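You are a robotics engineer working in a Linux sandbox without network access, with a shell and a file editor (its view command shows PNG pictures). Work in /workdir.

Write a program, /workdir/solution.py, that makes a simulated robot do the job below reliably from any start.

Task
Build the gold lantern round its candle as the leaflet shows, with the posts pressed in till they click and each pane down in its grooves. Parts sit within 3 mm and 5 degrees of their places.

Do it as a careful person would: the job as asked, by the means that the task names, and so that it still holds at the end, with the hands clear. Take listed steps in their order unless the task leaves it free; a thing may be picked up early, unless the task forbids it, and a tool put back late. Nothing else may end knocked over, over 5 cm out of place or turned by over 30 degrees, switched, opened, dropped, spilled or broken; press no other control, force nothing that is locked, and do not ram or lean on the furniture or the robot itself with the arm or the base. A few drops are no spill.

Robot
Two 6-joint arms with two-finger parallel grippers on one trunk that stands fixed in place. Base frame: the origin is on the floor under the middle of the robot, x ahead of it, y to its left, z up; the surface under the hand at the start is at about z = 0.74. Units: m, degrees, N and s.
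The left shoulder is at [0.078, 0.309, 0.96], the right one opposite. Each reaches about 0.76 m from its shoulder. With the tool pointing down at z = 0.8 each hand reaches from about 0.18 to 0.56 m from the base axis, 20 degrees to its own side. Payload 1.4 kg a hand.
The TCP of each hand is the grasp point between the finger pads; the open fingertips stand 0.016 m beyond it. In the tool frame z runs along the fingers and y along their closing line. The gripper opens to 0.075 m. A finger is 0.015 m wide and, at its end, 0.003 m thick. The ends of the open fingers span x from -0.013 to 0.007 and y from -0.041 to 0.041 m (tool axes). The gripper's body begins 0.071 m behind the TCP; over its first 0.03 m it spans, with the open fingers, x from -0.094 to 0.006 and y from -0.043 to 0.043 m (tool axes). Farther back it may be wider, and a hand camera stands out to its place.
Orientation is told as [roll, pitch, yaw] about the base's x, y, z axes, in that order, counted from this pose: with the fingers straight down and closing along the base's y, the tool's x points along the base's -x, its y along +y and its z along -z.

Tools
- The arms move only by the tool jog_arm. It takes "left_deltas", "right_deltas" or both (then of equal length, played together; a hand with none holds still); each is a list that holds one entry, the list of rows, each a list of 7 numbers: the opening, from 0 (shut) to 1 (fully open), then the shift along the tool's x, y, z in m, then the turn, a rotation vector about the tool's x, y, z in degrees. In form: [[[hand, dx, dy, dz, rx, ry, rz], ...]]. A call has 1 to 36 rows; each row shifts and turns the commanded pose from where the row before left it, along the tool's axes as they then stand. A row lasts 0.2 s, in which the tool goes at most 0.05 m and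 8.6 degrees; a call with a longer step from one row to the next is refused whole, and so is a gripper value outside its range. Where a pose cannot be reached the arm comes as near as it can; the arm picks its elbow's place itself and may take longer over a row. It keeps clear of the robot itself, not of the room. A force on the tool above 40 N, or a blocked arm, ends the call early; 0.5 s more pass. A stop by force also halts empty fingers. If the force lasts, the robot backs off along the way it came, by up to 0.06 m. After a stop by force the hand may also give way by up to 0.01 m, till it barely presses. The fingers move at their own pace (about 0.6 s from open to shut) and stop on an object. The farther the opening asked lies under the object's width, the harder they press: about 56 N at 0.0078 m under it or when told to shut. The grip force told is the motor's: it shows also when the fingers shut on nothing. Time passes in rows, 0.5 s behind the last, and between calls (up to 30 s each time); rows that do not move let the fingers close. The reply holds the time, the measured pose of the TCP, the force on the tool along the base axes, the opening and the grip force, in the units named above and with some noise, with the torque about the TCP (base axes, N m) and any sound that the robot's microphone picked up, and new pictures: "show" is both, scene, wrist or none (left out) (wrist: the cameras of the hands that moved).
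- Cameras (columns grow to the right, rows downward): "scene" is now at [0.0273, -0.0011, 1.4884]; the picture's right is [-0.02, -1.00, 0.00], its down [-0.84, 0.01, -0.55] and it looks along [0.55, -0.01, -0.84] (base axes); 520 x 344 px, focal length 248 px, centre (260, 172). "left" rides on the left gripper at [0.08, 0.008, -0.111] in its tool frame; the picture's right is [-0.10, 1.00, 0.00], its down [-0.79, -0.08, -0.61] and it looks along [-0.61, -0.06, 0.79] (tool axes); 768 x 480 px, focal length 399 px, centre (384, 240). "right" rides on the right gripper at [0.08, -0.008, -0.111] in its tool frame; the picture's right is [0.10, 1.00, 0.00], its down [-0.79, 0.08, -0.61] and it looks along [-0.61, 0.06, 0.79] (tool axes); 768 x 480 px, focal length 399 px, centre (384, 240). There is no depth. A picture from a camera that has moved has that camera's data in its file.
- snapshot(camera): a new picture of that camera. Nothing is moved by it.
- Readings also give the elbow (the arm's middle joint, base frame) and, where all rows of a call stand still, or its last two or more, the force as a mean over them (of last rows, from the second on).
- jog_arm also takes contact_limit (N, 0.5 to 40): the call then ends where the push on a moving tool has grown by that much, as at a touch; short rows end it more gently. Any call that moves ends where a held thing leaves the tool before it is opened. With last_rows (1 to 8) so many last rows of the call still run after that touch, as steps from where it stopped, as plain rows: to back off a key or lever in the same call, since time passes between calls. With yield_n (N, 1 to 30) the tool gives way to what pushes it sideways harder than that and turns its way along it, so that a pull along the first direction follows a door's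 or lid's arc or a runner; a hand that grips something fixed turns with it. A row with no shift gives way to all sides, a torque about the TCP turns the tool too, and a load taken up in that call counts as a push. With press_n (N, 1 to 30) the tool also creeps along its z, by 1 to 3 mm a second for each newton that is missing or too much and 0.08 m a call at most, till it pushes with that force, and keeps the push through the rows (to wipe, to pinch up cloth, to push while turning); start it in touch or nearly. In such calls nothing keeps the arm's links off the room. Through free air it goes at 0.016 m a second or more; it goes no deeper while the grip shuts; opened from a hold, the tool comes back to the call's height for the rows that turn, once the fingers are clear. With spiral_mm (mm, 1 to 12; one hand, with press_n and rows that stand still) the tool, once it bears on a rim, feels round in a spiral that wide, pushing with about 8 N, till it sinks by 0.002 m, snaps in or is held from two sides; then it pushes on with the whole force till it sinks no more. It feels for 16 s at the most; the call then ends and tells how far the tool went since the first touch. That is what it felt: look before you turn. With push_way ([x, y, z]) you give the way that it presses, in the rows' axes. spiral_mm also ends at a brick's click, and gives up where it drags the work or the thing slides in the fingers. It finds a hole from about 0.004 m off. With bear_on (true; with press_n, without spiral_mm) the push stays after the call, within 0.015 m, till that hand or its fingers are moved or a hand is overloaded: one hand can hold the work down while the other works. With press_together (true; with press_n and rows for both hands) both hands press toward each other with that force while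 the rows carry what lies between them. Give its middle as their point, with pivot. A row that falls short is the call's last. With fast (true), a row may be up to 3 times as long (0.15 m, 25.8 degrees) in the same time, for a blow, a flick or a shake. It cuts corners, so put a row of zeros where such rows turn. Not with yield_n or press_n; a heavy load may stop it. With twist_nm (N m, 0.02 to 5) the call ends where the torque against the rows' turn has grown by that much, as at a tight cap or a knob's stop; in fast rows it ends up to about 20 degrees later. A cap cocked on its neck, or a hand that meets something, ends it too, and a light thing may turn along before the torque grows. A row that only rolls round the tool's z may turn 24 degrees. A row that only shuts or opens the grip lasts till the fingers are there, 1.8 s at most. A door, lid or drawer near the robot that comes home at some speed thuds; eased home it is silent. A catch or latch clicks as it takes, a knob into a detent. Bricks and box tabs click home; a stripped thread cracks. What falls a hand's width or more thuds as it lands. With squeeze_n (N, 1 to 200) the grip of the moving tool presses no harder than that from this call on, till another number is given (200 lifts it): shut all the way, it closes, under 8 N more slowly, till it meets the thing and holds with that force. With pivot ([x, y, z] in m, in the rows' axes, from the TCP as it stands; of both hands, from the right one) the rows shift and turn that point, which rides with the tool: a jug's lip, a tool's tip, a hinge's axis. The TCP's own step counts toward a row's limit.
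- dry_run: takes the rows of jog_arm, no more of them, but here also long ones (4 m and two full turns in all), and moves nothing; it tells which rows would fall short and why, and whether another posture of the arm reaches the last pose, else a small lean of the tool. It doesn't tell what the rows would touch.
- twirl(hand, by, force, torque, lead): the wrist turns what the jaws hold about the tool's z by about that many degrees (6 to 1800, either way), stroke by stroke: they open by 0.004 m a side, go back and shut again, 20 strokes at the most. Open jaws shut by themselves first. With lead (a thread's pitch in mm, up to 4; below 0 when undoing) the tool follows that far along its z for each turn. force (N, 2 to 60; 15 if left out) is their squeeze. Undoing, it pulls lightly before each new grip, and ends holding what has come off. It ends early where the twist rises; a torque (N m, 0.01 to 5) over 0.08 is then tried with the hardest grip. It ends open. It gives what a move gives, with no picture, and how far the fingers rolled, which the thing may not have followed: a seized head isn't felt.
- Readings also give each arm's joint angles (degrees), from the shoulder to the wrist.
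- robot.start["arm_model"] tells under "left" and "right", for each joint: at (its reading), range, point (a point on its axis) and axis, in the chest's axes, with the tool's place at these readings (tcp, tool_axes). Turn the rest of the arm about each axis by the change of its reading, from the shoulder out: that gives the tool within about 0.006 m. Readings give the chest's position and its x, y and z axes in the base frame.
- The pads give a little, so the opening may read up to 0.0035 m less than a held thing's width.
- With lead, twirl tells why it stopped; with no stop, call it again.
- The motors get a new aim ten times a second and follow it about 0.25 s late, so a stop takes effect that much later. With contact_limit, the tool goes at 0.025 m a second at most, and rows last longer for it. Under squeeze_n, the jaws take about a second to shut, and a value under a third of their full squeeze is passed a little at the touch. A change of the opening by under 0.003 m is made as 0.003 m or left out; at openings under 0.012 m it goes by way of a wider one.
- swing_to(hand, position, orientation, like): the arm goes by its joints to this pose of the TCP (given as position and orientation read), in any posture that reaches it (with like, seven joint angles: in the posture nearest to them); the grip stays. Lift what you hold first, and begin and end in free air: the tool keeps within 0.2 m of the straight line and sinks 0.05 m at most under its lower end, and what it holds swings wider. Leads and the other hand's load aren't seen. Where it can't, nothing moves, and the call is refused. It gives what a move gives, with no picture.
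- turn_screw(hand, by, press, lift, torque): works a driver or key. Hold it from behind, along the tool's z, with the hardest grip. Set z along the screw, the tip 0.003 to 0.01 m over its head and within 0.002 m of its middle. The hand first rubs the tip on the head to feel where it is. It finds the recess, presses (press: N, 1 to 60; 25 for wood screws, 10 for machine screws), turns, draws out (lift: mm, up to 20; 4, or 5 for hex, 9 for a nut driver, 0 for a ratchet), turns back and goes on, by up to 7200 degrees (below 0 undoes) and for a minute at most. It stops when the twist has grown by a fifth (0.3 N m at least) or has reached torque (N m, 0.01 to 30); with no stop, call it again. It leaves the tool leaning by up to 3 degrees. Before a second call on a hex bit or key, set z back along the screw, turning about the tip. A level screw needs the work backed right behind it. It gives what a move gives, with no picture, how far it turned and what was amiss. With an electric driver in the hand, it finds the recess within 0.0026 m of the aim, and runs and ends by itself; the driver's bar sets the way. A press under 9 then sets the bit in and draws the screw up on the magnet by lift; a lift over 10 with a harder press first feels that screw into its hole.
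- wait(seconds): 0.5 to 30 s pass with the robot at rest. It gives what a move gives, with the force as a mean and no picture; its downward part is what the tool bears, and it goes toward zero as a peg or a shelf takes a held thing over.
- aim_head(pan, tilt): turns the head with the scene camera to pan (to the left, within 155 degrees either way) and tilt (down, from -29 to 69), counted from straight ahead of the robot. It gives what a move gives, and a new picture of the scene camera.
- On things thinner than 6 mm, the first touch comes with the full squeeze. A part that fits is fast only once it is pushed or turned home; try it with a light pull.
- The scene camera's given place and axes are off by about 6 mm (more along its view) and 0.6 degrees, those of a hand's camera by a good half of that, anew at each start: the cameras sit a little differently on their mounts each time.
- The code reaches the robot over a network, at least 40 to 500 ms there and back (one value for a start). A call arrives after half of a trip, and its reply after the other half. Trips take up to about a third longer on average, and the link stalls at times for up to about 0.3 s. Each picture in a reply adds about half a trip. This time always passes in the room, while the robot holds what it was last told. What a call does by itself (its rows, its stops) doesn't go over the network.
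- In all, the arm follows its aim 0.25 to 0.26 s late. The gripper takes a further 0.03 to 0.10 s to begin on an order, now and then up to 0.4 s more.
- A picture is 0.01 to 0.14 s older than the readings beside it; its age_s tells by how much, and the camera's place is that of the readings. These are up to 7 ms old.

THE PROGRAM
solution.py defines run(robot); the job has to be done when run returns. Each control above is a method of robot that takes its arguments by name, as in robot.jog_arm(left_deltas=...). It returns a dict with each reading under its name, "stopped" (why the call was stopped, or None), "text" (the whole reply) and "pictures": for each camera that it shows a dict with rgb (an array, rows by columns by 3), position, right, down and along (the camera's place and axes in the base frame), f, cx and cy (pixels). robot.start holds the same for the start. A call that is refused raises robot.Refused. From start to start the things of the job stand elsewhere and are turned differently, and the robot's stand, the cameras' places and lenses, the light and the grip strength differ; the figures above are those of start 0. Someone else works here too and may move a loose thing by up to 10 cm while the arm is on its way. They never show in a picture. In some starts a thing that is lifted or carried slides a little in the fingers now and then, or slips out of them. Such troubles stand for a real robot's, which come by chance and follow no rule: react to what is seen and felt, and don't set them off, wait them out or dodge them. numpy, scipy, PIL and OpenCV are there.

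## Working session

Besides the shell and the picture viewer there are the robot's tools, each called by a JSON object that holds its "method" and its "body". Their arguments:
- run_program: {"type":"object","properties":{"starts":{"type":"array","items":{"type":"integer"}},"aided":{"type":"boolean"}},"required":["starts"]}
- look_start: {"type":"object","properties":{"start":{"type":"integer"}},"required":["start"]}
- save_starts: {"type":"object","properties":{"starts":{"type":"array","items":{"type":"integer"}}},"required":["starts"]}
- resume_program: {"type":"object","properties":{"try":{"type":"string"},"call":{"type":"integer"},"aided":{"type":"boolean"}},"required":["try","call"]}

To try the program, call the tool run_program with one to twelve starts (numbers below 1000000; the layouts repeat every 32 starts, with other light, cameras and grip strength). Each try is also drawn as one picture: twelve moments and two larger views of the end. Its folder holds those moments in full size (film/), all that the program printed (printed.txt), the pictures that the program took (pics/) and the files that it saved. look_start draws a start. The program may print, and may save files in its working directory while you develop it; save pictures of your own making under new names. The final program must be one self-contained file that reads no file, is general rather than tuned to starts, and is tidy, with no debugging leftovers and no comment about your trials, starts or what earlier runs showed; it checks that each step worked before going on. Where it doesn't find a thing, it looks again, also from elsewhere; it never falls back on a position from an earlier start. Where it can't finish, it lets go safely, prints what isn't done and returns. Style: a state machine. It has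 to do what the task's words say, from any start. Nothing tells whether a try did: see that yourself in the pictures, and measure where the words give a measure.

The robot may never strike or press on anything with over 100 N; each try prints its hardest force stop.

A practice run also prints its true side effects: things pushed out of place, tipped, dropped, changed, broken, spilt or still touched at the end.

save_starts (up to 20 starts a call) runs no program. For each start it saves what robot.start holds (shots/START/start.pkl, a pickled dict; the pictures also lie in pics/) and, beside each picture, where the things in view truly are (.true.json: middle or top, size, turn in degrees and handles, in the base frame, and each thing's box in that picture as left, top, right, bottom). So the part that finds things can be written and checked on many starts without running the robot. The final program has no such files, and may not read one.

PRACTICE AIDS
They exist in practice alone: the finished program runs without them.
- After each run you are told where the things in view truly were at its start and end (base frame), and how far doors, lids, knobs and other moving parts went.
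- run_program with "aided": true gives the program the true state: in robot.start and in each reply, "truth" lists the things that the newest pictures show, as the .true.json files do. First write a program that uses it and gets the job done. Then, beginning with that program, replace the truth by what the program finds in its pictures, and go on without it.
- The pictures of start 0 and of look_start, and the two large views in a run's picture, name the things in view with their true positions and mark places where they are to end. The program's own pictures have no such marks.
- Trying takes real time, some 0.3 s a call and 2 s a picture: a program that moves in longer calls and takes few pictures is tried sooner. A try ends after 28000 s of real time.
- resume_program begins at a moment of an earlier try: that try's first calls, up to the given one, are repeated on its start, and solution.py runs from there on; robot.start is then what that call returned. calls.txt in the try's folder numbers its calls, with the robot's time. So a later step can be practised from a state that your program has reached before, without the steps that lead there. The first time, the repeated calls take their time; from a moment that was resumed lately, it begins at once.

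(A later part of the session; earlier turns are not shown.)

```bash
cd /workdir && cat src/52_plan.py src/57_flat.py
```

```text
# --------------------------------------------------------------------------
# Choosing grips, a place to watch from, and a site for the base
# --------------------------------------------------------------------------
PAD, DEEP = shift(-0.002, 0, 0.007), shift(-0.0035, 0, 0.0025)
SOCKETS = [spin(90 * k) @ shift(0.048, 0.048, 0.02) for k in range(4)]
GROOVES = [spin(90 * k) @ shift(0, 0.048, 0.02) for k in range(4)]
CANDLE_PLACE, ROOF_PLACE = shift(z=0.02), shift(z=0.132)
POST_HEIGHT = 0.12
DEPTHS = {"post block": 0.013, "pane block": 0.02}
LEEWAY = 0.03
JOSTLED = doubt(0.5, 0, 0, 0.5)
WEIGHTS = {"base": 7.0, "roof": 2.3, "candle": 0.7, "post": 0.5, "pane": 0.6}


class Handling:
    """How a kind of thing is held. holds are (cost, tool pose in the thing's frame);
    the thing looks the same after a turn by period. Lengths are in m."""

    def __init__(self, holds, period, width, opening, back, lift, rise, push=0.0):
        self.costs, self.holds = (np.array(column) for column in zip(*holds))
        self.turns = turns(2, np.arange(0, 360, period))
        self.width, self.opening, self.back, self.lift, self.rise = width, opening, back, lift, rise
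        self.push = push

    def tools(self, T):
        """Tool poses for each hold and each turn, with the thing at T."""
        return T @ self.turns @ self.holds[:, None]


def holds(point, yaws, tilts, best_tilt, at=PAD):
    return [(abs(tilt - best_tilt) / 60, tool_pose(point, yaw, tilt) @ inv(at)) for yaw in yaws for tilt in tilts]


HANDLING = {
    "candle": Handling(holds((0, 0, 0.045), [0], range(0, 66, 8), 16), 15, 0.04, 0.075, 0.055, 0.02, 0.025),
    "post": Handling(holds((0, 0, 0.087), [0], range(8, 56, 6), 22), 90, 0.018, 0.042, 0.055, 0.026, 0.026, 36),
    "pane": Handling(holds((0, 0, 0.096), [0], range(-30, 46, 5), 20), 180, 0.004, 0.026, 0.047, 0.028, 0.132),
    "roof": Handling(holds((0, 0, 0.058), range(0, 90, 15), range(0, 46, 9), 18, DEEP), 90,
                     0.028, 0.06, 0.05, 0.02, 0.026),
    "base": Handling(holds((0, 0, 0.0225), range(0, 90, 15), range(0, 41, 8), 8, shift(0.004, 0, 0.016)), 90,
                     0.05, 0.075, 0.04, 0.008, 0.008),
}

FALLEN = {
    "candle": Handling(holds((0, 0, 0.04), [0], range(-176, 180, 8), 16), 15, 0.04, 0.07, 0.045, 0.02, 0.025),
    "post": Handling(holds((0, 0, 0.085), [0], range(-176, 180, 8), 22, shift(-0.002, 0, 0.012)),
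                     90, 0.018, 0.038, 0.04, 0.026, 0.026),
    "pane": Handling(holds((0, 0, 0.098), [0], range(-60, 61, 10), 10), 180, 0.004, 0.04, 0.04, 0.028, 0.132),
    "roof": Handling(holds((0, 0, 0.058), range(0, 90, 15), range(-18, 64, 9), 18), 90,
                     0.028, 0.06, 0.045, 0.02, 0.026),
}
ROOF_SLOPE = pose(rot(Y * 111.7), (0.0578, 0, 0.0078))
BY_THE_RIM = Handling([(abs(tilt) / 60, ROOF_SLOPE @ tool_pose((0, 0, 0), yaw, tilt))
                       for yaw in (-90, 90) for tilt in range(-15, 31, 15)], 90, 0.0105, 0.04, 0.05, 0.02, 0.02)
LYING = {"candle": pose(rot(Y * 90), (-0.03, 0, 0.02)), "post": pose(rot(Y * 90), (-0.055, 0, 0.009)),
         "pane": pose(rot(X * 90), (0, 0.058, 0.002))}
UPSET_ROOF = [pose(rot(Y * 133.1), (0.01, 0, 0.0537)), pose(rot(Y * 143), (0.01, 0, 0.0615)) @ spin(45)]
PROPPED_ROOF = about((0.063, 0, 0), pose(rot(Y * 48)))


def handling_of(thing):
    if isinstance(thing.parent, Arm):
        return thing.parent.handling
    if thing.kind == "roof" and lean_of(thing.pose()) > 85:
        return BY_THE_RIM
    return FALLEN.get(thing.kind, HANDLING[thing.kind]) if lean_of(thing.pose()) > 15 else HANDLING[thing.kind]


def lift_of(thing):
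    """How far a thing has to be lifted to come free."""
    handling = handling_of(thing)
    return handling.rise if getattr(thing.parent, "kind", None) == "base" else handling.lift


def ease(arm, handling, T, obstacles, lift, push=0.0):
    """For each hold and turn, from 1 down to 0 or less: how well the arm reaches a thing
    at T, pushes it down, lifts it and backs off from it, clear of the obstacles."""
    tools = handling.tools(T)
    flat = tools.reshape(-1, 4, 4)
    phases = np.stack([flat, flat @ shift(z=-handling.back), shift(z=lift) @ flat], 1)
    quality = np.full(len(flat), -1.0)
    near = joint_room(joint_angles(arm.side, flat)) > -7
    if near.any():
        q = arm.joints_for(phases[near].reshape(-1, 4, 4))
        gaps = np.minimum(obstacles.gaps(arm_balls(arm.frames(q), handling.opening)),
                          body_gaps(arm.side, q, handling.opening) - 0.002)
        quality[near] = np.minimum((joint_room(q) - 1) / 20, (gaps - 0.002) / 0.012).reshape(-1, 3).min(1)
        if push:
            q = arm.bent(q[::3], -Z * push)
            gaps = body_gaps(arm.side, q, handling.width)
            quality[near] = np.minimum(quality[near], np.minimum(joint_room(q) / 8, gaps / 0.015))
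    failures = sum((distance(phases, goal) < 0.03).any(1) for goal in arm.unreached)
    return (np.minimum(quality, 1) - 0.5 * failures).reshape(tools.shape[:2])


def strain(quality):
    return np.where(quality > 0, (1 - quality) ** 2 * 2, np.inf)


def best_grip(bench, thing, goal, arms):
    """The cheapest way to take a thing to a goal: (cost, arm, tool pose in the thing's frame)."""
    handling, options = handling_of(thing), []
    for arm in arms:
        here, there = (bench.obstacles(arm, without, other_arm=False) for without in ([thing], bench.family(thing)))
        take = strain(ease(arm, handling, thing.pose(), here, lift_of(thing)))
        leave = strain(ease(arm, handling, goal, there, handling.rise, handling.push)).min(1)
        costs = take + (leave + handling.costs)[:, None] + bench.whim(take.shape)
        hold, turn = np.unravel_index(costs.argmin(), costs.shape)
        options.append((costs[hold, turn], arm, handling.turns[turn] @ handling.holds[hold]))
    return min(options, key=lambda option: option[0])


def best_turn(bench, arm, thing, goal, handling):
    """Of the poses at the goal that look alike, the easiest for a held thing, and its cost."""
    held = Handling([(0, inv(thing.pose()) @ arm.pose())], 360 / len(handling.turns), handling.width,
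                    handling.opening, handling.back, handling.lift, handling.rise, handling.push)
    costs = strain(ease(arm, held, goal, bench.obstacles(arm, other_arm=False), held.rise, held.push) * 0.9 + 0.1)[0]
    costs = costs + 0.1 * distance(held.tools(goal)[0], arm.pose())
    return held.turns[costs.argmin()], costs.min()


def best_views(bench, arm, target, points, across=None, busy=None):
    """A few tool poses from which the arm's camera sees points round a target well, if
    possible at right angles to a direction. busy gives tool poses and the load of
    the other arm, the first of them as it will stand for the picture."""
    obstacles, other = bench.obstacles(arm, other_arm=busy is None), bench.other(arm)
    screens = [(thing.shape, thing.pose(), -0.001) for thing in bench.placed() if thing.parent is not other]
    screens.append((PLATFORM_SHAPE, PLATFORM, 0.0))
    frames = other.frames(other.joints() if busy is None else other.joints_for(busy[0]))
    if busy is not None:
        obstacles.balls = shunned(arm_balls(frames, 0.045, busy[1]))
    screens += [(shape, frames[0, link], 0.0) for link, shape in LIMB_SHAPES.items()]
    screens.append((gripper_shape(other.side, other.opening)[0], frames[0, 6], 0.0))
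    tools, merits = [], []
    for yaw, slope, span in itertools.product(range(-180, 180, 15), (16, 26, 37, 49, 62), (0.23, 0.28, 0.34, 0.42)):
        way = -tool_pose((0, 0, 0), yaw, 90 - slope)[:3, 2]
        T = tool_pose((0, 0, 0), yaw, 62 - slope)
        T[:3, 3] = target + way * span - T[:3, :3] @ arm.camera.local[:3, 3]
        tools.append(T)
        merits.append((1.15 - (0 if across is None else (way @ across) ** 2)) * np.cos(np.radians(slope - 20)) / span)
    tools, merits = np.array(tools), np.array(merits) / (1 + bench.whim(len(merits)))
    near = joint_room(joint_angles(arm.side, tools)) > 8
    tools, merits = tools[near], merits[near]
    q = arm.joints_for(tools)
    rows = arm_balls(arm.frames(q), FULL_OPENING)
    inside = (np.abs(rows[..., :2]) + rows[..., 3:] < np.maximum((0.58, 0.56), np.abs(target[:2]))).all((1, 2))
    gaps = np.min([layer.gaps(rows) for layer in [obstacles] + bench.litter(arm)], 0)
    free = inside & (joint_room(q) > 4) & (outreach(arm.frames(q)) > 0.1) & (gaps > 0.018)
    own, best = gripper_shape(arm.side, FULL_OPENING)[0], [(0.0, None)] * 4
    for merit, T in sorted(zip(merits[free], tools[free]), key=lambda pair: -pair[0]):
        if merit <= best[-1][0]:
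            break
        camera = T @ arm.camera.local
        seen = carry(inv(camera), points)
        shown = (np.abs(seen[:, :2]) < seen[:, 2:] * (0.9, 0.57)).all(1)
        shown &= ~hidden_by(screens + [(own, T, 0.003)], camera[:3, 3], points)
        merit *= shown.mean() ** 2 * (1 - 0.3 * min(1, float(distance(T, arm.pose())) / 0.3))
        best = sorted(best + [(merit, T)], key=lambda pair: -pair[0])[:4]
    return [T for merit, T in best if merit > 0]


def site_cost(bench, site, movable):
    """How hard it would be to build on a base at this site; infinite if it cannot be done."""
    lantern = [("post", site @ socket) for socket in SOCKETS]
    cost = 0.0
    for arm, parts, places in ((bench.left, bench.posts, SOCKETS), (bench.right, bench.panes, GROOVES),
                               (bench.left, [bench.roof], [ROOF_PLACE])):
        handling, worst = HANDLING[parts[0].kind], 0.0
        obstacles = bench.obstacles(arm, movable + parts[:1] * (len(parts) == 1), other_arm=False)
        leave = [strain(ease(arm, handling, site @ place, obstacles, handling.rise, handling.push)).min(1)
                 for place in places]
        for part in (part for part in parts if part.placed() and part.parent is not bench.base):
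            around = bench.obstacles(arm, movable + parts, other_arm=False)
            take = strain(ease(arm, handling, part.pose(), around, handling.lift)).min(1)
            if take.min() == np.inf:
                take = handling.costs
            else:
                around.things += lantern
                take = strain(ease(arm, handling, part.pose(), around, handling.lift)).min(1)
            worst = max(worst, *[(take + place + handling.costs).min() for place in leave])
        cost += worst
    return cost


def best_site(bench, movable):
    """Where the base should stand, and the cost. Things in movable are not in the way."""
    here = standing(*bench.base.point()[:2], yaw_of(bench.base.pose()), TABLE)
    sites = np.array([standing(x, y, yaw, TABLE) for x, y, yaw in
                      lattice(np.arange(0.28, 0.45, 0.02), np.arange(-0.21, 0.1, 0.02), (-12, 3, 18))])
    sites = sites[bench.on_table(moved_balls(sites, BALLS["base"]))]
    gaps = bench.clutter(movable).gaps(moved_balls(sites, BALLS["base"]))
    guesses = np.linalg.norm(sites[:, :2, 3] - (0.33, -0.06), axis=1) * 4 + np.abs(sites[:, 1, 0] - 0.05) * 0.5
    guesses += np.where(gaps > 0.015, ramp(gaps, 0.05, 0.015) * 0.5, np.inf)
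    best = (site_cost(bench, here, movable) - 0.2 + norm(here[:2, 3] - (0.33, -0.06)) * 4, here)
    for _ in range(12):
        k = guesses.argmin()
        if guesses[k] < best[0]:
            best = min(best, (guesses[k] + site_cost(bench, sites[k], movable), sites[k]), key=lambda pair: pair[0])
        guesses[distance(sites, sites[k]) < 0.03] = np.inf
    return best


def best_drag(bench, arm, handle, way):
    """The cost and the grip for sliding a block this way by a part that stands in it."""
    block, handling = handle.parent, HANDLING[handle.kind]
    costs = handling.costs[:, None]
    for block.local in (pose(t=way) @ block.local, block.local):
        costs = costs + strain(ease(arm, handling, handle.pose(), bench.obstacles(arm, [handle], other_arm=False), 0))
    hold, turn = np.unravel_index(costs.argmin(), costs.shape)
    return costs.min(), handling.turns[turn] @ handling.holds[hold]


def best_draw(bench, arm, parts, goal):
    """How to draw a block nearer so that all its parts come in reach: the cost, the part
    to hold it by, and the shift. The block has to go most of the way back."""
    handle = min(parts, key=lambda part: norm(part.point()[:2] - arm_foot(arm.side)[:2]))
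    block, options = handle.parent, [(np.inf, None, None)]
    home, start, others = block.local, block.pose(), bench.clutter(bench.family(block))
    inward = bearing(arm_foot(arm.side) - block.point())
    for turn, length in itertools.product(range(-45, 46, 15), np.arange(LEEWAY, 0.2, 0.025)):
        way = heading(inward + turn) * length
        swept = moved_balls(np.array([pose(t=way * part) @ start for part in np.linspace(0, 1, 8)]), BALLS[block.kind])
        gaps, slip = others.gaps(swept), abs(way @ start[:3, 0]) * (handle.kind == "pane")
        if gaps.min() > min(0.012, gaps[0] - 0.001) and bench.on_table(swept[-1]) and slip < 0.04:
            cost = best_drag(bench, arm, handle, way)[0] / 2 + 3 * length + 25 * slip + abs(turn) / 200
            block.local = pose(t=way) @ home
            cost += max(best_grip(bench, part, goal, [arm])[0] for part in parts if part is not handle)
            block.local = pose(t=unit(way) * LEEWAY) @ home
            options.append((cost + min(best_grip(bench, handle, goal, [arm])[0], 4) / 4, handle, way))
            block.local = home
    return min(options, key=lambda option: option[0])


def best_rest(bench, thing, goals, arms):
    """A way to lay a fallen thing down so that it can then be taken to one of the goals: (cost, arm, tool
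    pose in the thing's frame, where to let it go, where it will lie). A roof is left to topple onto its skirt."""
    others, now, options = bench.clutter([thing]), thing.local, [(np.inf,) + (None,) * 4]
    ends = np.array([PROPPED_ROOF, np.eye(4)] if thing.kind == "roof" else [LYING[thing.kind]] * 2)
    for _ in range(600):
        left, rest = standing(*bench.random.uniform((0.28, -0.3, 0), (0.52, 0.35, 360)), TABLE) @ ends
        rows = moved_balls(rest, BALLS[thing.kind])
        if others.gaps(rows) > 0.025 and bench.on_table(rows - [0.03, 0, 0, 0]) and len(options) < 12:
            cost, arm, hold = best_grip(bench, thing, left, arms)
            if cost < np.inf:
                thing.local = rest @ inv(thing.pose()) @ now
                cost += min(best_grip(bench, thing, goal, arms)[0] for goal in goals) * 2
                thing.local = now
                options += [(cost, arm, hold, left, rest)] * bool(cost < np.inf)
    return min(options, key=lambda option: option[0])


# --------------------------------------------------------------------------
# What lies where the fingers cannot get round it is pressed on and slid away. A flat
# pane is too wide for them: it is slid to a stop and tipped up against that.
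# --------------------------------------------------------------------------
PANE_LENGTH, TIPS, GRIP_SLOPE, ARC = 0.117, shift(0.001, 0, 0.0155), 62, range(0, 79, 6)
FACES = {kind: shift(0, -half, middle) @ pose(rot(X * 90))
         for kind, half, middle in (("pane", 0.002, PANE_LENGTH / 2), ("post", 0.009, 0.055), ("candle", 0.02, 0.031))}
BEFORE_STOP = shift(0, PANE_LENGTH / 2 + 0.01, 0.004)


def pressing(opening, spots, yaws, tilts):
    """Fingertips on a face, at some spots (mm) of it."""
    return Handling([(norm(spot[:2]) * 12 + abs(tilt) / 60,
                      tool_pose(spot + Z * abs(tilt) / 12000, yaw, tilt) @ inv(TIPS))
                     for spot in lattice(*spots) / 1000 for yaw in yaws for tilt in tilts],
                    180, opening, opening, 0.03, 0.0, 0.0)


PRESSING = {"pane": pressing(0.06, ([0], (-25, 0, 25), [0]), range(0, 180, 20), (0, 25, 45)),
            "post": pressing(0.006, ([0], (-40, 0, 40), [0]), range(0, 180, 20), (-30, -15, 0, 25, 45)),
            "candle": pressing(0.028, ([0], (-12, 0, 12), [-6]), (75, 90, 105), (-30, -15, 0, 20, 40, 55))}
STOPS = {"base": [spin(90 * k) @ shift(x, 0.067) for k in range(4) for x in (-0.025, 0, 0.025)],
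         "pane block": [spin(180 * k) @ side for k in range(2) for side in
                        (shift(0, 0.095), *(spin(90) @ shift(x, 0.055) for x in (-0.04, 0, 0.04)))]}


def face_of(thing):
    """A frame in the middle of a lying thing's upper face, with y along its length."""
    return max(thing.pose() @ HANDLING[thing.kind].turns @ FACES[thing.kind], key=lambda face: face[2, 2])


def under(face, kind):
    return face @ inv(FACES[kind])


def propped(slope):
    """A pane with its foot at a stop. The stop faces along y."""
    return pose(rot(X * (slope - 90)), (0, 0.003, 0.002))


def tipping(hold):
    """Tool poses at a stop. The back of one finger pushes the pane's end and lifts it along an arc.
    Then it lets the pane fall onto the other finger, and the hand goes to the hold."""
    def pushing(slope, gap):
        tip = propped(slope) @ shift(0, 0.001, PANE_LENGTH + gap)
        hand = tool_pose((0, FALLEN["pane"].opening / 2 + 0.003, 0), 0 if hold[1, 1] > 0 else 180)
        return pose(rot(X * (2 - slope * 0.6)), tip[:3, 3]) @ hand @ inv(TIPS)

    arc = [pushing(slope, 0) for slope in ARC]
    return np.array([pushing(0, 0.022), *arc, pushing(ARC[-1], 0.009), propped(GRIP_SLOPE) @ hold])


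def best_slide(bench, pane, goal):
    """The cost of sliding a pane's face to a goal by way of at most one other pose, and the first leg.
    A pane turns with the fingers only while it slides."""
    def legs(starts, ends):
        steps = ends - starts
        steps[:, 2] = wrap(steps[:, 2], 180)
        x, y, yaw = (starts[..., None, :] + steps[:, None] * np.linspace(0, 1, 9)[:, None]).reshape(-1, 3).T
        faces = turns(2, yaw)
        faces[:, :3, 3] = np.c_[x, y, np.full(len(x), goal[2, 3])]
        gaps = bench.clutter([pane]).gaps(moved_balls(under(faces, "pane"), BALLS["pane"]))
        risks = np.clip(0.007 - gaps, 0, None) * 3000 + ramp(gaps, 0.03, 0) + (x < bench.edge + 0.035) * 30
        lengths = np.hypot(steps[:, 0], steps[:, 1])
        too_sharp = np.maximum(np.abs(steps[:, 2]) * 0.0016 - 0.005 - lengths, 0)
        return (lengths + 5 * too_sharp) * (3 + risks.reshape(-1, 9).mean(1)), faces[8::9]

    start, end = (np.r_[T[:2, 3], yaw_of(T)] for T in (face_of(pane), goal))
    ways = np.vstack([end, bench.random.uniform((0.24, -0.4, 0), (0.58, 0.25, 180), (150, 3)),
                      start + bench.random.normal(size=(250, 3)) * (0.05, 0.05, 25)])
    costs, stations = legs(start, ways)
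    costs += legs(ways, end)[0] + 0.1 * (np.arange(len(ways)) > 0)
    return costs.min(), stations[costs.argmin()]


def best_stop(bench, pane, goal):
    """Where to tip a pane up so that it can be taken to a goal: the cost, the thing that stops it,
    the stop's frame, the arm, its hold, and where to slide the pane first."""
    now, options = pane.local, [(np.inf,) + (None,) * 5]
    for holder in (bench.base, bench.pane_block):
        for stop in holder.pose() @ STOPS[holder.kind]:
            pane.local = stop @ propped(GRIP_SLOPE) @ inv(pane.pose()) @ now
            cost, arm, hold = best_grip(bench, pane, goal, bench.arms)
            pane.local, obstacles = now, bench.obstacles(arm, [pane], other_arm=False)
            q, obstacles.floor = arm.joints_for(stop @ tipping(hold)), 0.0
            gaps = obstacles.gaps(arm_balls(arm.frames(q), FALLEN["pane"].opening))
            cost += strain(min(joint_room(q).min() / 15, gaps.min() / 0.012, 1)) + 0.4 * (holder is not bench.base)
            rows = moved_balls(under(stop @ BEFORE_STOP, "pane"), BALLS["pane"])
            if cost < np.inf and bench.on_table(rows + [0.02, 0, 0, 0]) and bench.clutter([pane]).gaps(rows) > 0.005:
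                length, station = best_slide(bench, pane, stop @ BEFORE_STOP)
                options.append((cost / 2 + length, holder, stop, arm, hold, station))
    return min(options, key=lambda option: option[0])


def best_press(bench, thing, station):
    """How one hand can slide a thing farthest toward a station: (cost, arm, hold, faces on the way)."""
    handling, options = PRESSING[thing.kind], []
    faces = np.array([blend(face_of(thing), station, part) for part in np.linspace(0, 1, 7)])
    for arm in bench.arms:
        obstacles = bench.obstacles(arm, [thing], other_arm=False)
        obstacles.floor -= 0.012
        costs = strain(np.minimum.accumulate([ease(arm, handling, face, obstacles, 0) for face in faces]))[1:]
        costs += handling.costs[:, None] + bench.whim(costs.shape[1:]) - np.arange(6)[:, None, None] * 0.4
        last, hold, turn = np.unravel_index(costs.argmin(), costs.shape)
        options.append((costs.min(), arm, handling.turns[turn] @ handling.holds[hold], faces[:last + 2]))
    return min(options, key=lambda option: option[0])


def best_clearing(bench, thing):
    """A station near a lying thing where the fingers would get round it, with little rubbing on the way."""
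    face, others, kind, options = face_of(thing), bench.clutter([thing]), thing.kind, []
    flat = standing(*face[:2, 3], yaw_of(face), TABLE - 2 * FACES[kind][1, 3])
    for turn, length in itertools.product(range(0, 360, 15), (0.035, 0.06, 0.09, 0.13)):
        moves = np.array([pose(t=heading(yaw_of(face) + turn) * length * part) for part in np.linspace(0, 1, 8)])
        gaps, end = others.gaps(moved_balls(under(moves @ face, kind), BALLS[kind])), under(moves[-1] @ flat, kind)
        rows, rub = moved_balls(end, BALLS[kind]), max(min(0.004, gaps[0]) - gaps.min(), 0)
        if rub < 0.012 and others.gaps(rows) > 0.004 and bench.on_table(rows):
            quality = max(ease(arm, FALLEN[kind], end, bench.obstacles(arm, [thing], other_arm=False), 0.02).max()
                          for arm in bench.arms)
            cost = length * 8 + rub * 150 - quality * 2 - min(others.gaps(rows), 0.04) * 20
            options.append((cost, moves[-1] @ flat))
    if not options:
        raise Trouble(f"there is no room to slide the {kind} into")
    options = [(cost + best_press(bench, thing, station)[0], station)
               for cost, station in sorted(options, key=lambda option: option[0])[:6]]
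    return min(options, key=lambda option: option[0])[1]


def slide_flat(bench, thing, station):
    """Press on a thing with both fingertips and slide it toward a station, as far as one hand can."""
    handling = PRESSING[thing.kind]
    cost, arm, hold, faces = best_press(bench, thing, station)
    if cost == np.inf:
        raise Trouble(f"no hand can reach the {thing.kind} to slide it")
    overturn = np.clip(yaw_of(inv(faces[0]) @ faces[-1]) / 3, -8, 8)
    approach(bench, arm, thing, inv(thing.pose()) @ faces[0] @ hold, handling)
    arm.settle(face_of(thing) @ hold @ shift(z=-0.004), 0.002)
    arm.move(face_of(thing) @ hold @ shift(z=0.001), 0.003)
    try:
        for part, face in zip(np.linspace(0, 1, len(faces)), faces):
            goal = face @ spin(overturn * part) @ hold
            arm.steer(shift(z=arm.point()[2] - goal[2, 3]) @ goal, thrust=-6 * Z)
    finally:
        thing.put(ROOM, under(blend(faces[0], face, 0.9), thing.kind), doubt(7, 0.7, 0.7, 9), FACES[thing.kind])
    arm.relax()
    arm.steer(arm.pose() @ shift(z=-handling.back), 0.012)
    see(bench, [thing], arm)


def tip_up(bench, arm, pane, holder, stop, hold):
    """Push a pane square against a stop, raise it, grip it and lift it."""
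    tools, arm.handling = tipping(hold), FALLEN["pane"]
    x, y, _, _, _, yaw = offset(inv(stop) @ face_of(pane))
    foot = standing(x / 1000, y / 1000, wrap(yaw, 180), 0) @ shift(y=-PANE_LENGTH / 2 - 0.003)
    start, stop = stop @ foot @ tools[0], stop @ shift(foot[0, 3])
    thrusts = np.array([(stop @ propped(slope))[None, :3, 2] * -5.5 for slope in ARC])
    approach(bench, arm, pane, inv(pane.pose()) @ start, arm.handling)
    arm.settle(shift(z=0.002) @ start, 0.002)
    arm.move(np.array([start, stop @ tools[1]]), 0.006, thrusts[0] * [[[0]], [[1]]] - 1.5 * Z)
    pane.put(ROOM, stop @ propped(0), np.zeros(6))
    pane.lose()
    holder.loosen(doubt(3, 0, 0, 2))
    arm.move(stop @ tools[1:-2], 0.008, thrusts)
    arm.move(stop @ tools[-2], 0.004)
    arm.steer(stop @ tools[-1])
    close_on(arm, pane)
    pane.put(ROOM, stop @ propped(GRIP_SLOPE), doubt(5, 5, 5, 5))
    lift(bench, arm, pane, hold)
    slots = [place for place in free_places(bench, pane) if place[0] is bench.pane_block]
    arm.source = min(slots, key=lambda slot: norm(carry(slot[0].pose(), slot[1][:3, 3]) - arm_foot(arm.side)))
```

```bash
cd /workdir && cat src/56_skills.py src/00_head.py src/10_geometry.py
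```

```text
# --------------------------------------------------------------------------
# Taking things and setting them in
# --------------------------------------------------------------------------
def see(bench, wanted, *arms):
    """Look with these hands, and insist that each wanted thing, or what rides on it, shows where it should."""
    for _ in range(2):
        seen, missing = bench.look(*arms)
        lost = [thing for thing in wanted if bench.support(thing, seen, missing) < 1]
        if not lost:
            break
    for thing in {*wanted, *seen, *missing}:
        thing.misses = thing.misses + 1 if thing in lost + missing and thing not in seen else 0
    if lost:
        raise Trouble(f"the {lost[0].kind} is not seen where it should be")


def approach(bench, arm, thing, hold, handling):
    """Bring the tool to a little behind hold, which is given in the thing's frame, and look."""
    arm.asked_opening = handling.opening
    bench.park(bench.other(arm))
    for _ in range(3):
        bench.travel(arm, thing.pose() @ hold @ shift(z=-handling.back))
        see(bench, [thing], arm)
        if distance(arm.pose(), thing.pose() @ hold @ shift(z=-handling.back)) < 0.015:
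            return


def close_on(arm, thing):
    arm.grip(0.0)
    if not arm.holds(arm.handling.width):
        raise Trouble(f"the fingers missed the {thing.kind}")


def grip(bench, arm, thing, hold):
    def short_of(length):
        return thing.pose() @ hold @ shift(z=-length)

    arm.handling = handling_of(thing)
    approach(bench, arm, thing, hold, arm.handling)
    arm.settle(short_of(arm.handling.back - 0.015), 0.003)
    arm.steer(short_of(0.006))
    see(bench, [thing], arm)
    arm.settle(short_of(0), 0.0014)
    close_on(arm, thing)


def take(bench, arm, thing, hold):
    grip(bench, arm, thing, hold)
    lift(bench, arm, thing, hold)


def lift(bench, arm, thing, hold):
    """Lift a thing that is gripped. The fingers have centred it and turned it square to them.
    If it slides in them, lift on; if it slides far, leave it in its recess to be gripped anew."""
    hold = hold @ nudge(offset(inv(thing.pose() @ hold) @ arm.pose()) * [1, 0, 1, 0, 1, 0])
    holder, length, level = thing.parent, lift_of(thing), thing.point()[2]
    arm.source = holder, inv(holder.pose()) @ thing.pose()
    arm.lifted = shift(z=length) @ arm.pose()
    holder.loosen(JOSTLED)
    thing.put(arm, inv(hold), SLACK[thing.kind] * 2 + [0, 0.2, 0, 0.3, 0, 0.5], hold @ PAD)
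    arm.weight, arm.lead = sum(WEIGHTS[part.kind] for part in bench.family(arm)), np.eye(4)
    while arm.lifted[2, 3] - arm.point()[2] > 0.035:
        arm.steer(blend(arm.pose(), arm.lifted, 0.025 / (arm.lifted[2, 3] - arm.point()[2])))
    arm.settle(arm.lifted, 0.0025)
    see(bench, [thing], arm)
    slid = (level + length - thing.point()[2]) * (SLACK[thing.kind] is SLIDING)
    if slid > 0.016 and getattr(holder, "kind", None) in DEPTHS:
        arm.move(shift(z=slid - length - 0.008) @ arm.pose(), 0.006)
        thing.put(*arm.source, bench.stray_in(holder) / 2)
        arm.weight = 0.0
        raise Trouble(f"the {thing.kind} slid in the fingers as it was lifted")
    if slid > 0.005:
        arm.settle(shift(z=min(slid, 0.025)) @ arm.lifted, 0.0025)


def drag_block(bench, arm, handle, way):
    """Slide a block over the table by one of the parts that stand in it. A pane may slip along its slot."""
    block = handle.parent
    grip(bench, arm, handle, best_drag(bench, arm, handle, way)[1])
    start, first = arm.pose(), block.local
    try:
        for part in np.linspace(0, 1, int(norm(way) / 0.015) + 2)[1:]:
            arm.steer(pose(t=way * part) @ start)
        arm.settle(pose(t=way) @ start, 0.003)
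    finally:
        block.local = shift(*(arm.point() - start[:3, 3])[:2]) @ first
        slip = ALONG_SLOT * abs(way @ first[:3, 0]) * 300 * (handle.kind == "pane")
        block.loosen(doubt(3, 0, 0, 3) + slip)
        handle.loosen(slip)
    arm.relax()
    arm.grip(arm.handling.opening)
    arm.steer(arm.pose() @ shift(z=-arm.handling.back), 0.012)
    see(bench, [block], arm)


def back_off(bench, arm):
    """Get a hand out of a tight place: upward with a load, else backward."""
    load = bench.load(arm)
    lengths = np.arange(0, 0.16 if load else 0.07, 0.01)
    tools = np.array([shift(z=k) @ arm.pose() if load else arm.pose() @ shift(z=-k) for k in lengths])
    q = arm.joints_for(tools)
    rows, layers = arm_balls(arm.frames(q), arm.opening, load), [bench.obstacles(arm, other_arm=False)]
    gaps = sum(np.minimum(layer.gaps(rows), 0.02) for layer in layers + bench.litter(arm))
    best = np.where(np.minimum.accumulate(joint_room(q)) > -2, gaps, -1).argmax()
    for tool in tools[1:best + 1][::-2][::-1]:
        arm.steer(tool)


class Carry:
    """A thing in a hand, bound for a pose on another thing or in the room.
    place is an upright frame there, and rest is how the thing is to sit in it."""

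    def __init__(self, bench, thing, onto, goal):
        self.bench, self.thing, self.onto = bench, thing, onto
        self.arm, self.eyes, self.handling = thing.parent, [thing.parent], thing.parent.handling
        turn, self.cost = best_turn(bench, self.arm, thing, onto.pose() @ goal, self.handling)
        self.place = standing(*goal[:2, 3], yaw_of(goal), goal[2, 3])
        self.rest, self.landmarks = inv(self.place) @ goal @ turn, []

    def tool(self, away):
        """The tool's pose when the thing is this far away from its place."""
        return self.onto.pose() @ self.place @ away @ self.rest @ inv(self.thing.pose()) @ self.arm.pose()

    def away(self):
        return inv(self.onto.pose() @ self.place) @ self.thing.pose() @ inv(self.rest)

    def height(self):
        return self.away()[2, 3]

    def look(self, slid=0.0):
        """Look, allowing for a slide in the fingers by some mm."""
        self.thing.loosen(SLACK[self.thing.kind] * slid)
        see(self.bench, [self.thing] + self.landmarks, *self.eyes)

    def arrive(self):
        self.bench.park(self.bench.other(self.arm))
        for _ in range(3):
            self.bench.travel(self.arm, *[self.tool(shift(z=self.handling.rise + extra)) for extra in (0.014, 0)])
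            self.look(5)
            if norm(self.away()[:2, 3]) < 0.015:
                return
        raise Trouble(f"the {self.thing.kind} does not get over its place")

    def watch(self, points, across):
        """If it can get there, bring the other hand to where it sees some points at the place, across a direction."""
        other, points = self.bench.other(self.arm), carry(self.onto.pose() @ self.place, points)
        tools = np.array([self.tool(shift(z=self.height() * part)) for part in (0.8, 1, 0.4, 0)])
        swaying = [shift(*way) @ tool for tool in tools for way in lattice((-0.008, 0.008), (-0.008, 0.008), [-0.003])]
        goals = best_views(self.bench, other, points.mean(0), points, across, (tools, self.bench.load(self.arm)))
        other.asked_opening = FULL_OPENING
        with contextlib.suppress(NoWay):
            while goals:
                goals = goals[self.bench.travel(other, *goals) + 1:]
                if self.arm.allowed(self.arm.aims_for(self.arm.joints_for(np.array(swaying)))):
                    self.eyes, self.landmarks = [self.arm, other], [self.onto]
                    return self.look(5)
        self.bench.park(other)

    def tries(self, failure):
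        """Count off tries. After each that failed, stop pushing and trust less what was seen."""
        for count in range(4):
            yield shift(*self.bench.random.normal(size=2) * 0.0003 * count)
            self.arm.relax()
            self.thing.loosen(SLACK[self.thing.kind] * 4 + 0.15)
            self.onto.loosen(JOSTLED * 2)
            for arm in self.eyes:
                self.bench.belief.loosen(arm.play, PLAY * 2)
        raise Trouble(failure)

    def steer(self, *aways):
        for away in aways:
            self.arm.steer(self.tool(away))

    def settle(self, away, tolerance):
        """Tells whether the thing got there without being held back."""
        self.arm.settle(self.tool(away), tolerance, inv(self.arm.pose()) @ self.thing.pose())
        return miss(self.away(), away) < 0.003

    def touched(self):
        """Look again after a touch, which may have moved things a little."""
        self.onto.loosen(JOSTLED)
        self.bench.belief.loosen(self.arm.play, PLAY * 0.7)
        self.look(0.8)

    def let_go(self, topples_to=None):
        away = self.away()
        if topples_to is not None:
            self.thing.put(ROOM, topples_to, doubt(8, 0.1, 0.05, 5))
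        elif self.onto is ROOM:
            level = standing(*away[:2, 3], yaw_of(away), 0)
            self.thing.put(ROOM, self.place @ level @ self.rest, doubt(2.5, 0.1, 0.05, 1.5), inv(self.rest))
        else:
            self.thing.put(self.onto, self.place @ self.rest, doubt(0.7, 2, 0.7, 0.7))
        self.onto.loosen(JOSTLED)
        self.arm.weight = 0.0
        self.arm.relax()
        self.arm.grip(self.handling.opening)
        self.arm.steer(self.arm.pose() @ shift(z=-self.handling.back), 0.012)
        self.look()

    def seated(self):
        x, y, z, *turn = offset(self.away())
        return norm([x, y, z]) < 2.6 and norm(turn[:2]) < 3


def lower_base(job):
    bench, arm, over = job.bench, job.arm, shift(z=job.handling.rise)
    path = np.array([blend(arm.pose(), job.tool(over), part) for part in np.linspace(0, 1, 25)])
    q, obstacles = arm.joints_for(path), bench.obstacles(arm)
    obstacles.floor = 0.0
    gaps = obstacles.gaps(arm_balls(arm.frames(q), arm.opening, bench.load(arm)))
    if joint_room(q).min() > 0 and gaps.min() > min(0.008, gaps[0] - 0.001):
        for tool in path[6::6]:
            arm.steer(tool, 0.012)
            if not arm.holds(job.handling.width):
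                raise Trouble("the fingers have lost the base")
    else:
        job.arrive()
    job.look(3)
    job.steer(shift(z=0.004), np.eye(4), shift(z=-0.003))


def lower(job, depth):
    """Set a thing down into a recess of this depth. On the table the fingertips may touch first."""
    job.landmarks = [job.onto] * (job.onto is not ROOM)
    job.arrive()
    for aside in job.tries(f"the {job.thing.kind} does not go down into its place"):
        job.steer(shift(z=depth + 0.007))
        job.look()
        job.settle(aside @ shift(z=depth + 0.003), 0.0012)
        job.steer(*[aside @ shift(z=z) for z in np.linspace(depth - 0.003, -0.001, int(depth / 0.004) + 1)])
        job.touched()
        if job.height() < (0.009 if job.onto is ROOM else 0.003):
            return


def insert_post(job):
    """Tells whether it clicked. Held from the side, it is only stood in its socket."""
    arm, clicks = job.arm, job.arm.clicks
    job.arrive()
    job.watch(lattice((-0.011, 0.011), (-0.011, 0.011), (0.002, 0.015, 0.04)),
              heading(bearing(job.thing.point() - arm.camera.point())))
    for aside in job.tries("the post does not find its socket"):
        job.steer(shift(z=0.021))
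        job.look()
        job.steer(shift(z=0.018), aside @ shift(z=0.016))
        job.settle(aside @ shift(z=0.0145), 0.0009)
        job.steer(*[aside @ shift(z=z) for z in (0.0125, 0.01, 0.007, 0.003)])
        if job.height() < 0.009 or arm.clicks > clicks:
            break
    job.steer(shift(z=0.001))
    if not job.handling.push:
        return arm.clicks > clicks
    q = arm.joints()
    for aims in (arm.aims_for(q, -Z * force) for force in range(8, 50, 4)):
        if arm.clicks > clicks or arm.halted:
            break
        if len(job.eyes) > 1 and not arm.allowed(aims):
            job.bench.park(job.eyes.pop())
        arm.send(aims, 0.01)
    arm.send(arm.aims_for(q), 0.015)
    if arm.clicks == clicks:
        raise Trouble("the post did not click")
    return True


def slide_pane(job):
    """One corner goes into its groove first, and its post guides the other corner in."""
    def cocked(x, z, tilt=3.6):
        return pose(rot(Y * tilt), (x / 1000, 0, POST_HEIGHT + z / 1000))

    job.arrive()
    job.watch(lattice((-0.043, -0.035, 0.035, 0.043), [0], (0.11, 0.123, 0.135)),
              (job.onto.pose() @ job.place)[:3, 0])
    for aside in job.tries("the pane does not find its grooves"):
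        job.steer(cocked(-1, 11))
        job.look()
        job.steer(cocked(-1, 7))
        if job.settle(aside @ cocked(-1.2, 4.5), 0.0009):
            job.steer(*[aside @ cocked(*way) for way in ((-1.2, 2), (-1, -0.5), (1.4, -1), (1.8, -1.3), (1.4, -3.5),
                                                         (1.2, -6.5, 3), (1.2, -9, 2))])
        job.touched()
        if job.height() < POST_HEIGHT - 0.005:
            break
    job.steer(*[shift(z=z) for z in (0.105, 0.09, 0.07, 0.05, 0.03, 0.012, 0.003, -0.002)])
    job.touched()


def lower_roof(job):
    job.arrive()
    job.watch(lattice((-0.06, 0.06), (-0.06, 0.06), (-0.1, -0.05, -0.01, 0.02)),
              heading(bearing(job.thing.point() - job.arm.camera.point())))
    for aside in job.tries("the roof does not go down over the posts"):
        job.steer(shift(z=0.018))
        job.look()
        job.steer(shift(z=0.014))
        job.settle(aside @ shift(z=0.0105), 0.0009)
        job.steer(*[aside @ shift(z=z) for z in (0.007, 0.003, -0.001)])
        job.touched()
        if job.height() < 0.0028:
            return


"""Builds the gold lantern on its base: the candle, four posts, four panes, and the roof.

Things are found by their colours in the scene camera. One running estimate of the things, the cameras
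and the soft arms is then fitted to the edges in each picture. One hand sets a part in while the other
watches from the side. The state machine is Builder, at the end of this file.
"""
import contextlib
import itertools

import cv2
import numpy as np
from scipy.sparse.csgraph import dijkstra
from scipy.spatial import ConvexHull
from scipy.spatial.distance import cdist
from scipy.spatial.transform import Rotation

TABLE = 0.74

# --------------------------------------------------------------------------
# Rigid geometry. Poses are 4 x 4 matrices in metres; angles are in degrees.
# --------------------------------------------------------------------------
X, Y, Z = np.eye(3)


def rot(vector):
    """Rotation matrix of a rotation vector in degrees."""
    return cv2.Rodrigues(np.radians(np.asarray(vector, float)))[0]


def rotvec(R):
    return Rotation.from_matrix(R).as_rotvec(degrees=True)


def pose(R=np.eye(3), t=(0, 0, 0)):
    T = np.eye(4)
    T[:3, :3], T[:3, 3] = R, t
    return T


def shift(x=0.0, y=0.0, z=0.0):
    return pose(t=(x, y, z))


def spin(degrees):
    return pose(rot(Z * degrees))


def inv(T):
    return pose(T[:3, :3].T, -T[:3, :3].T @ T[:3, 3])


def carry(T, points):
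    return np.asarray(points, float) @ T[:3, :3].T + T[:3, 3]


def nudge(x):
    """Small pose from three shifts in mm and three turns in degrees."""
    return pose(rot(x[3:6]), np.asarray(x[:3], float) / 1000)


def offset(T):
    """The inverse of nudge."""
    return np.r_[T[:3, 3] * 1000, rotvec(T[:3, :3])]


def about(point, T):
    """The motion T, done with its origin at a point."""
    return pose(t=point) @ T @ pose(t=-np.asarray(point))


def standing(x, y, yaw, z):
    return pose(rot(Z * yaw), (x, y, z))


def yaw_of(T):
    return np.degrees(np.arctan2(T[1, 0], T[0, 0]))


def lean_of(T):
    return np.degrees(np.arccos(np.clip(T[2, 2], -1, 1)))


def bearing(v):
    return np.degrees(np.arctan2(v[1], v[0]))


def heading(degrees):
    return rot(Z * degrees)[:, 0]


def wrap(degrees, period=360.0):
    return (degrees + period / 2) % period - period / 2


def ramp(values, zero, one):
    return np.clip((values - zero) / (one - zero), 0, 1)


def norm(v):
    return float(np.linalg.norm(v))


def unit(v):
    return np.asarray(v, float) / norm(v)


def blend(A, B, part):
    """The pose that lies a part of the straight way from A to B."""
    turn = rotvec(A[:3, :3].T @ B[:3, :3])
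    return pose(A[:3, :3] @ rot(turn * part), A[:3, 3] + (B[:3, 3] - A[:3, 3]) * part)
```

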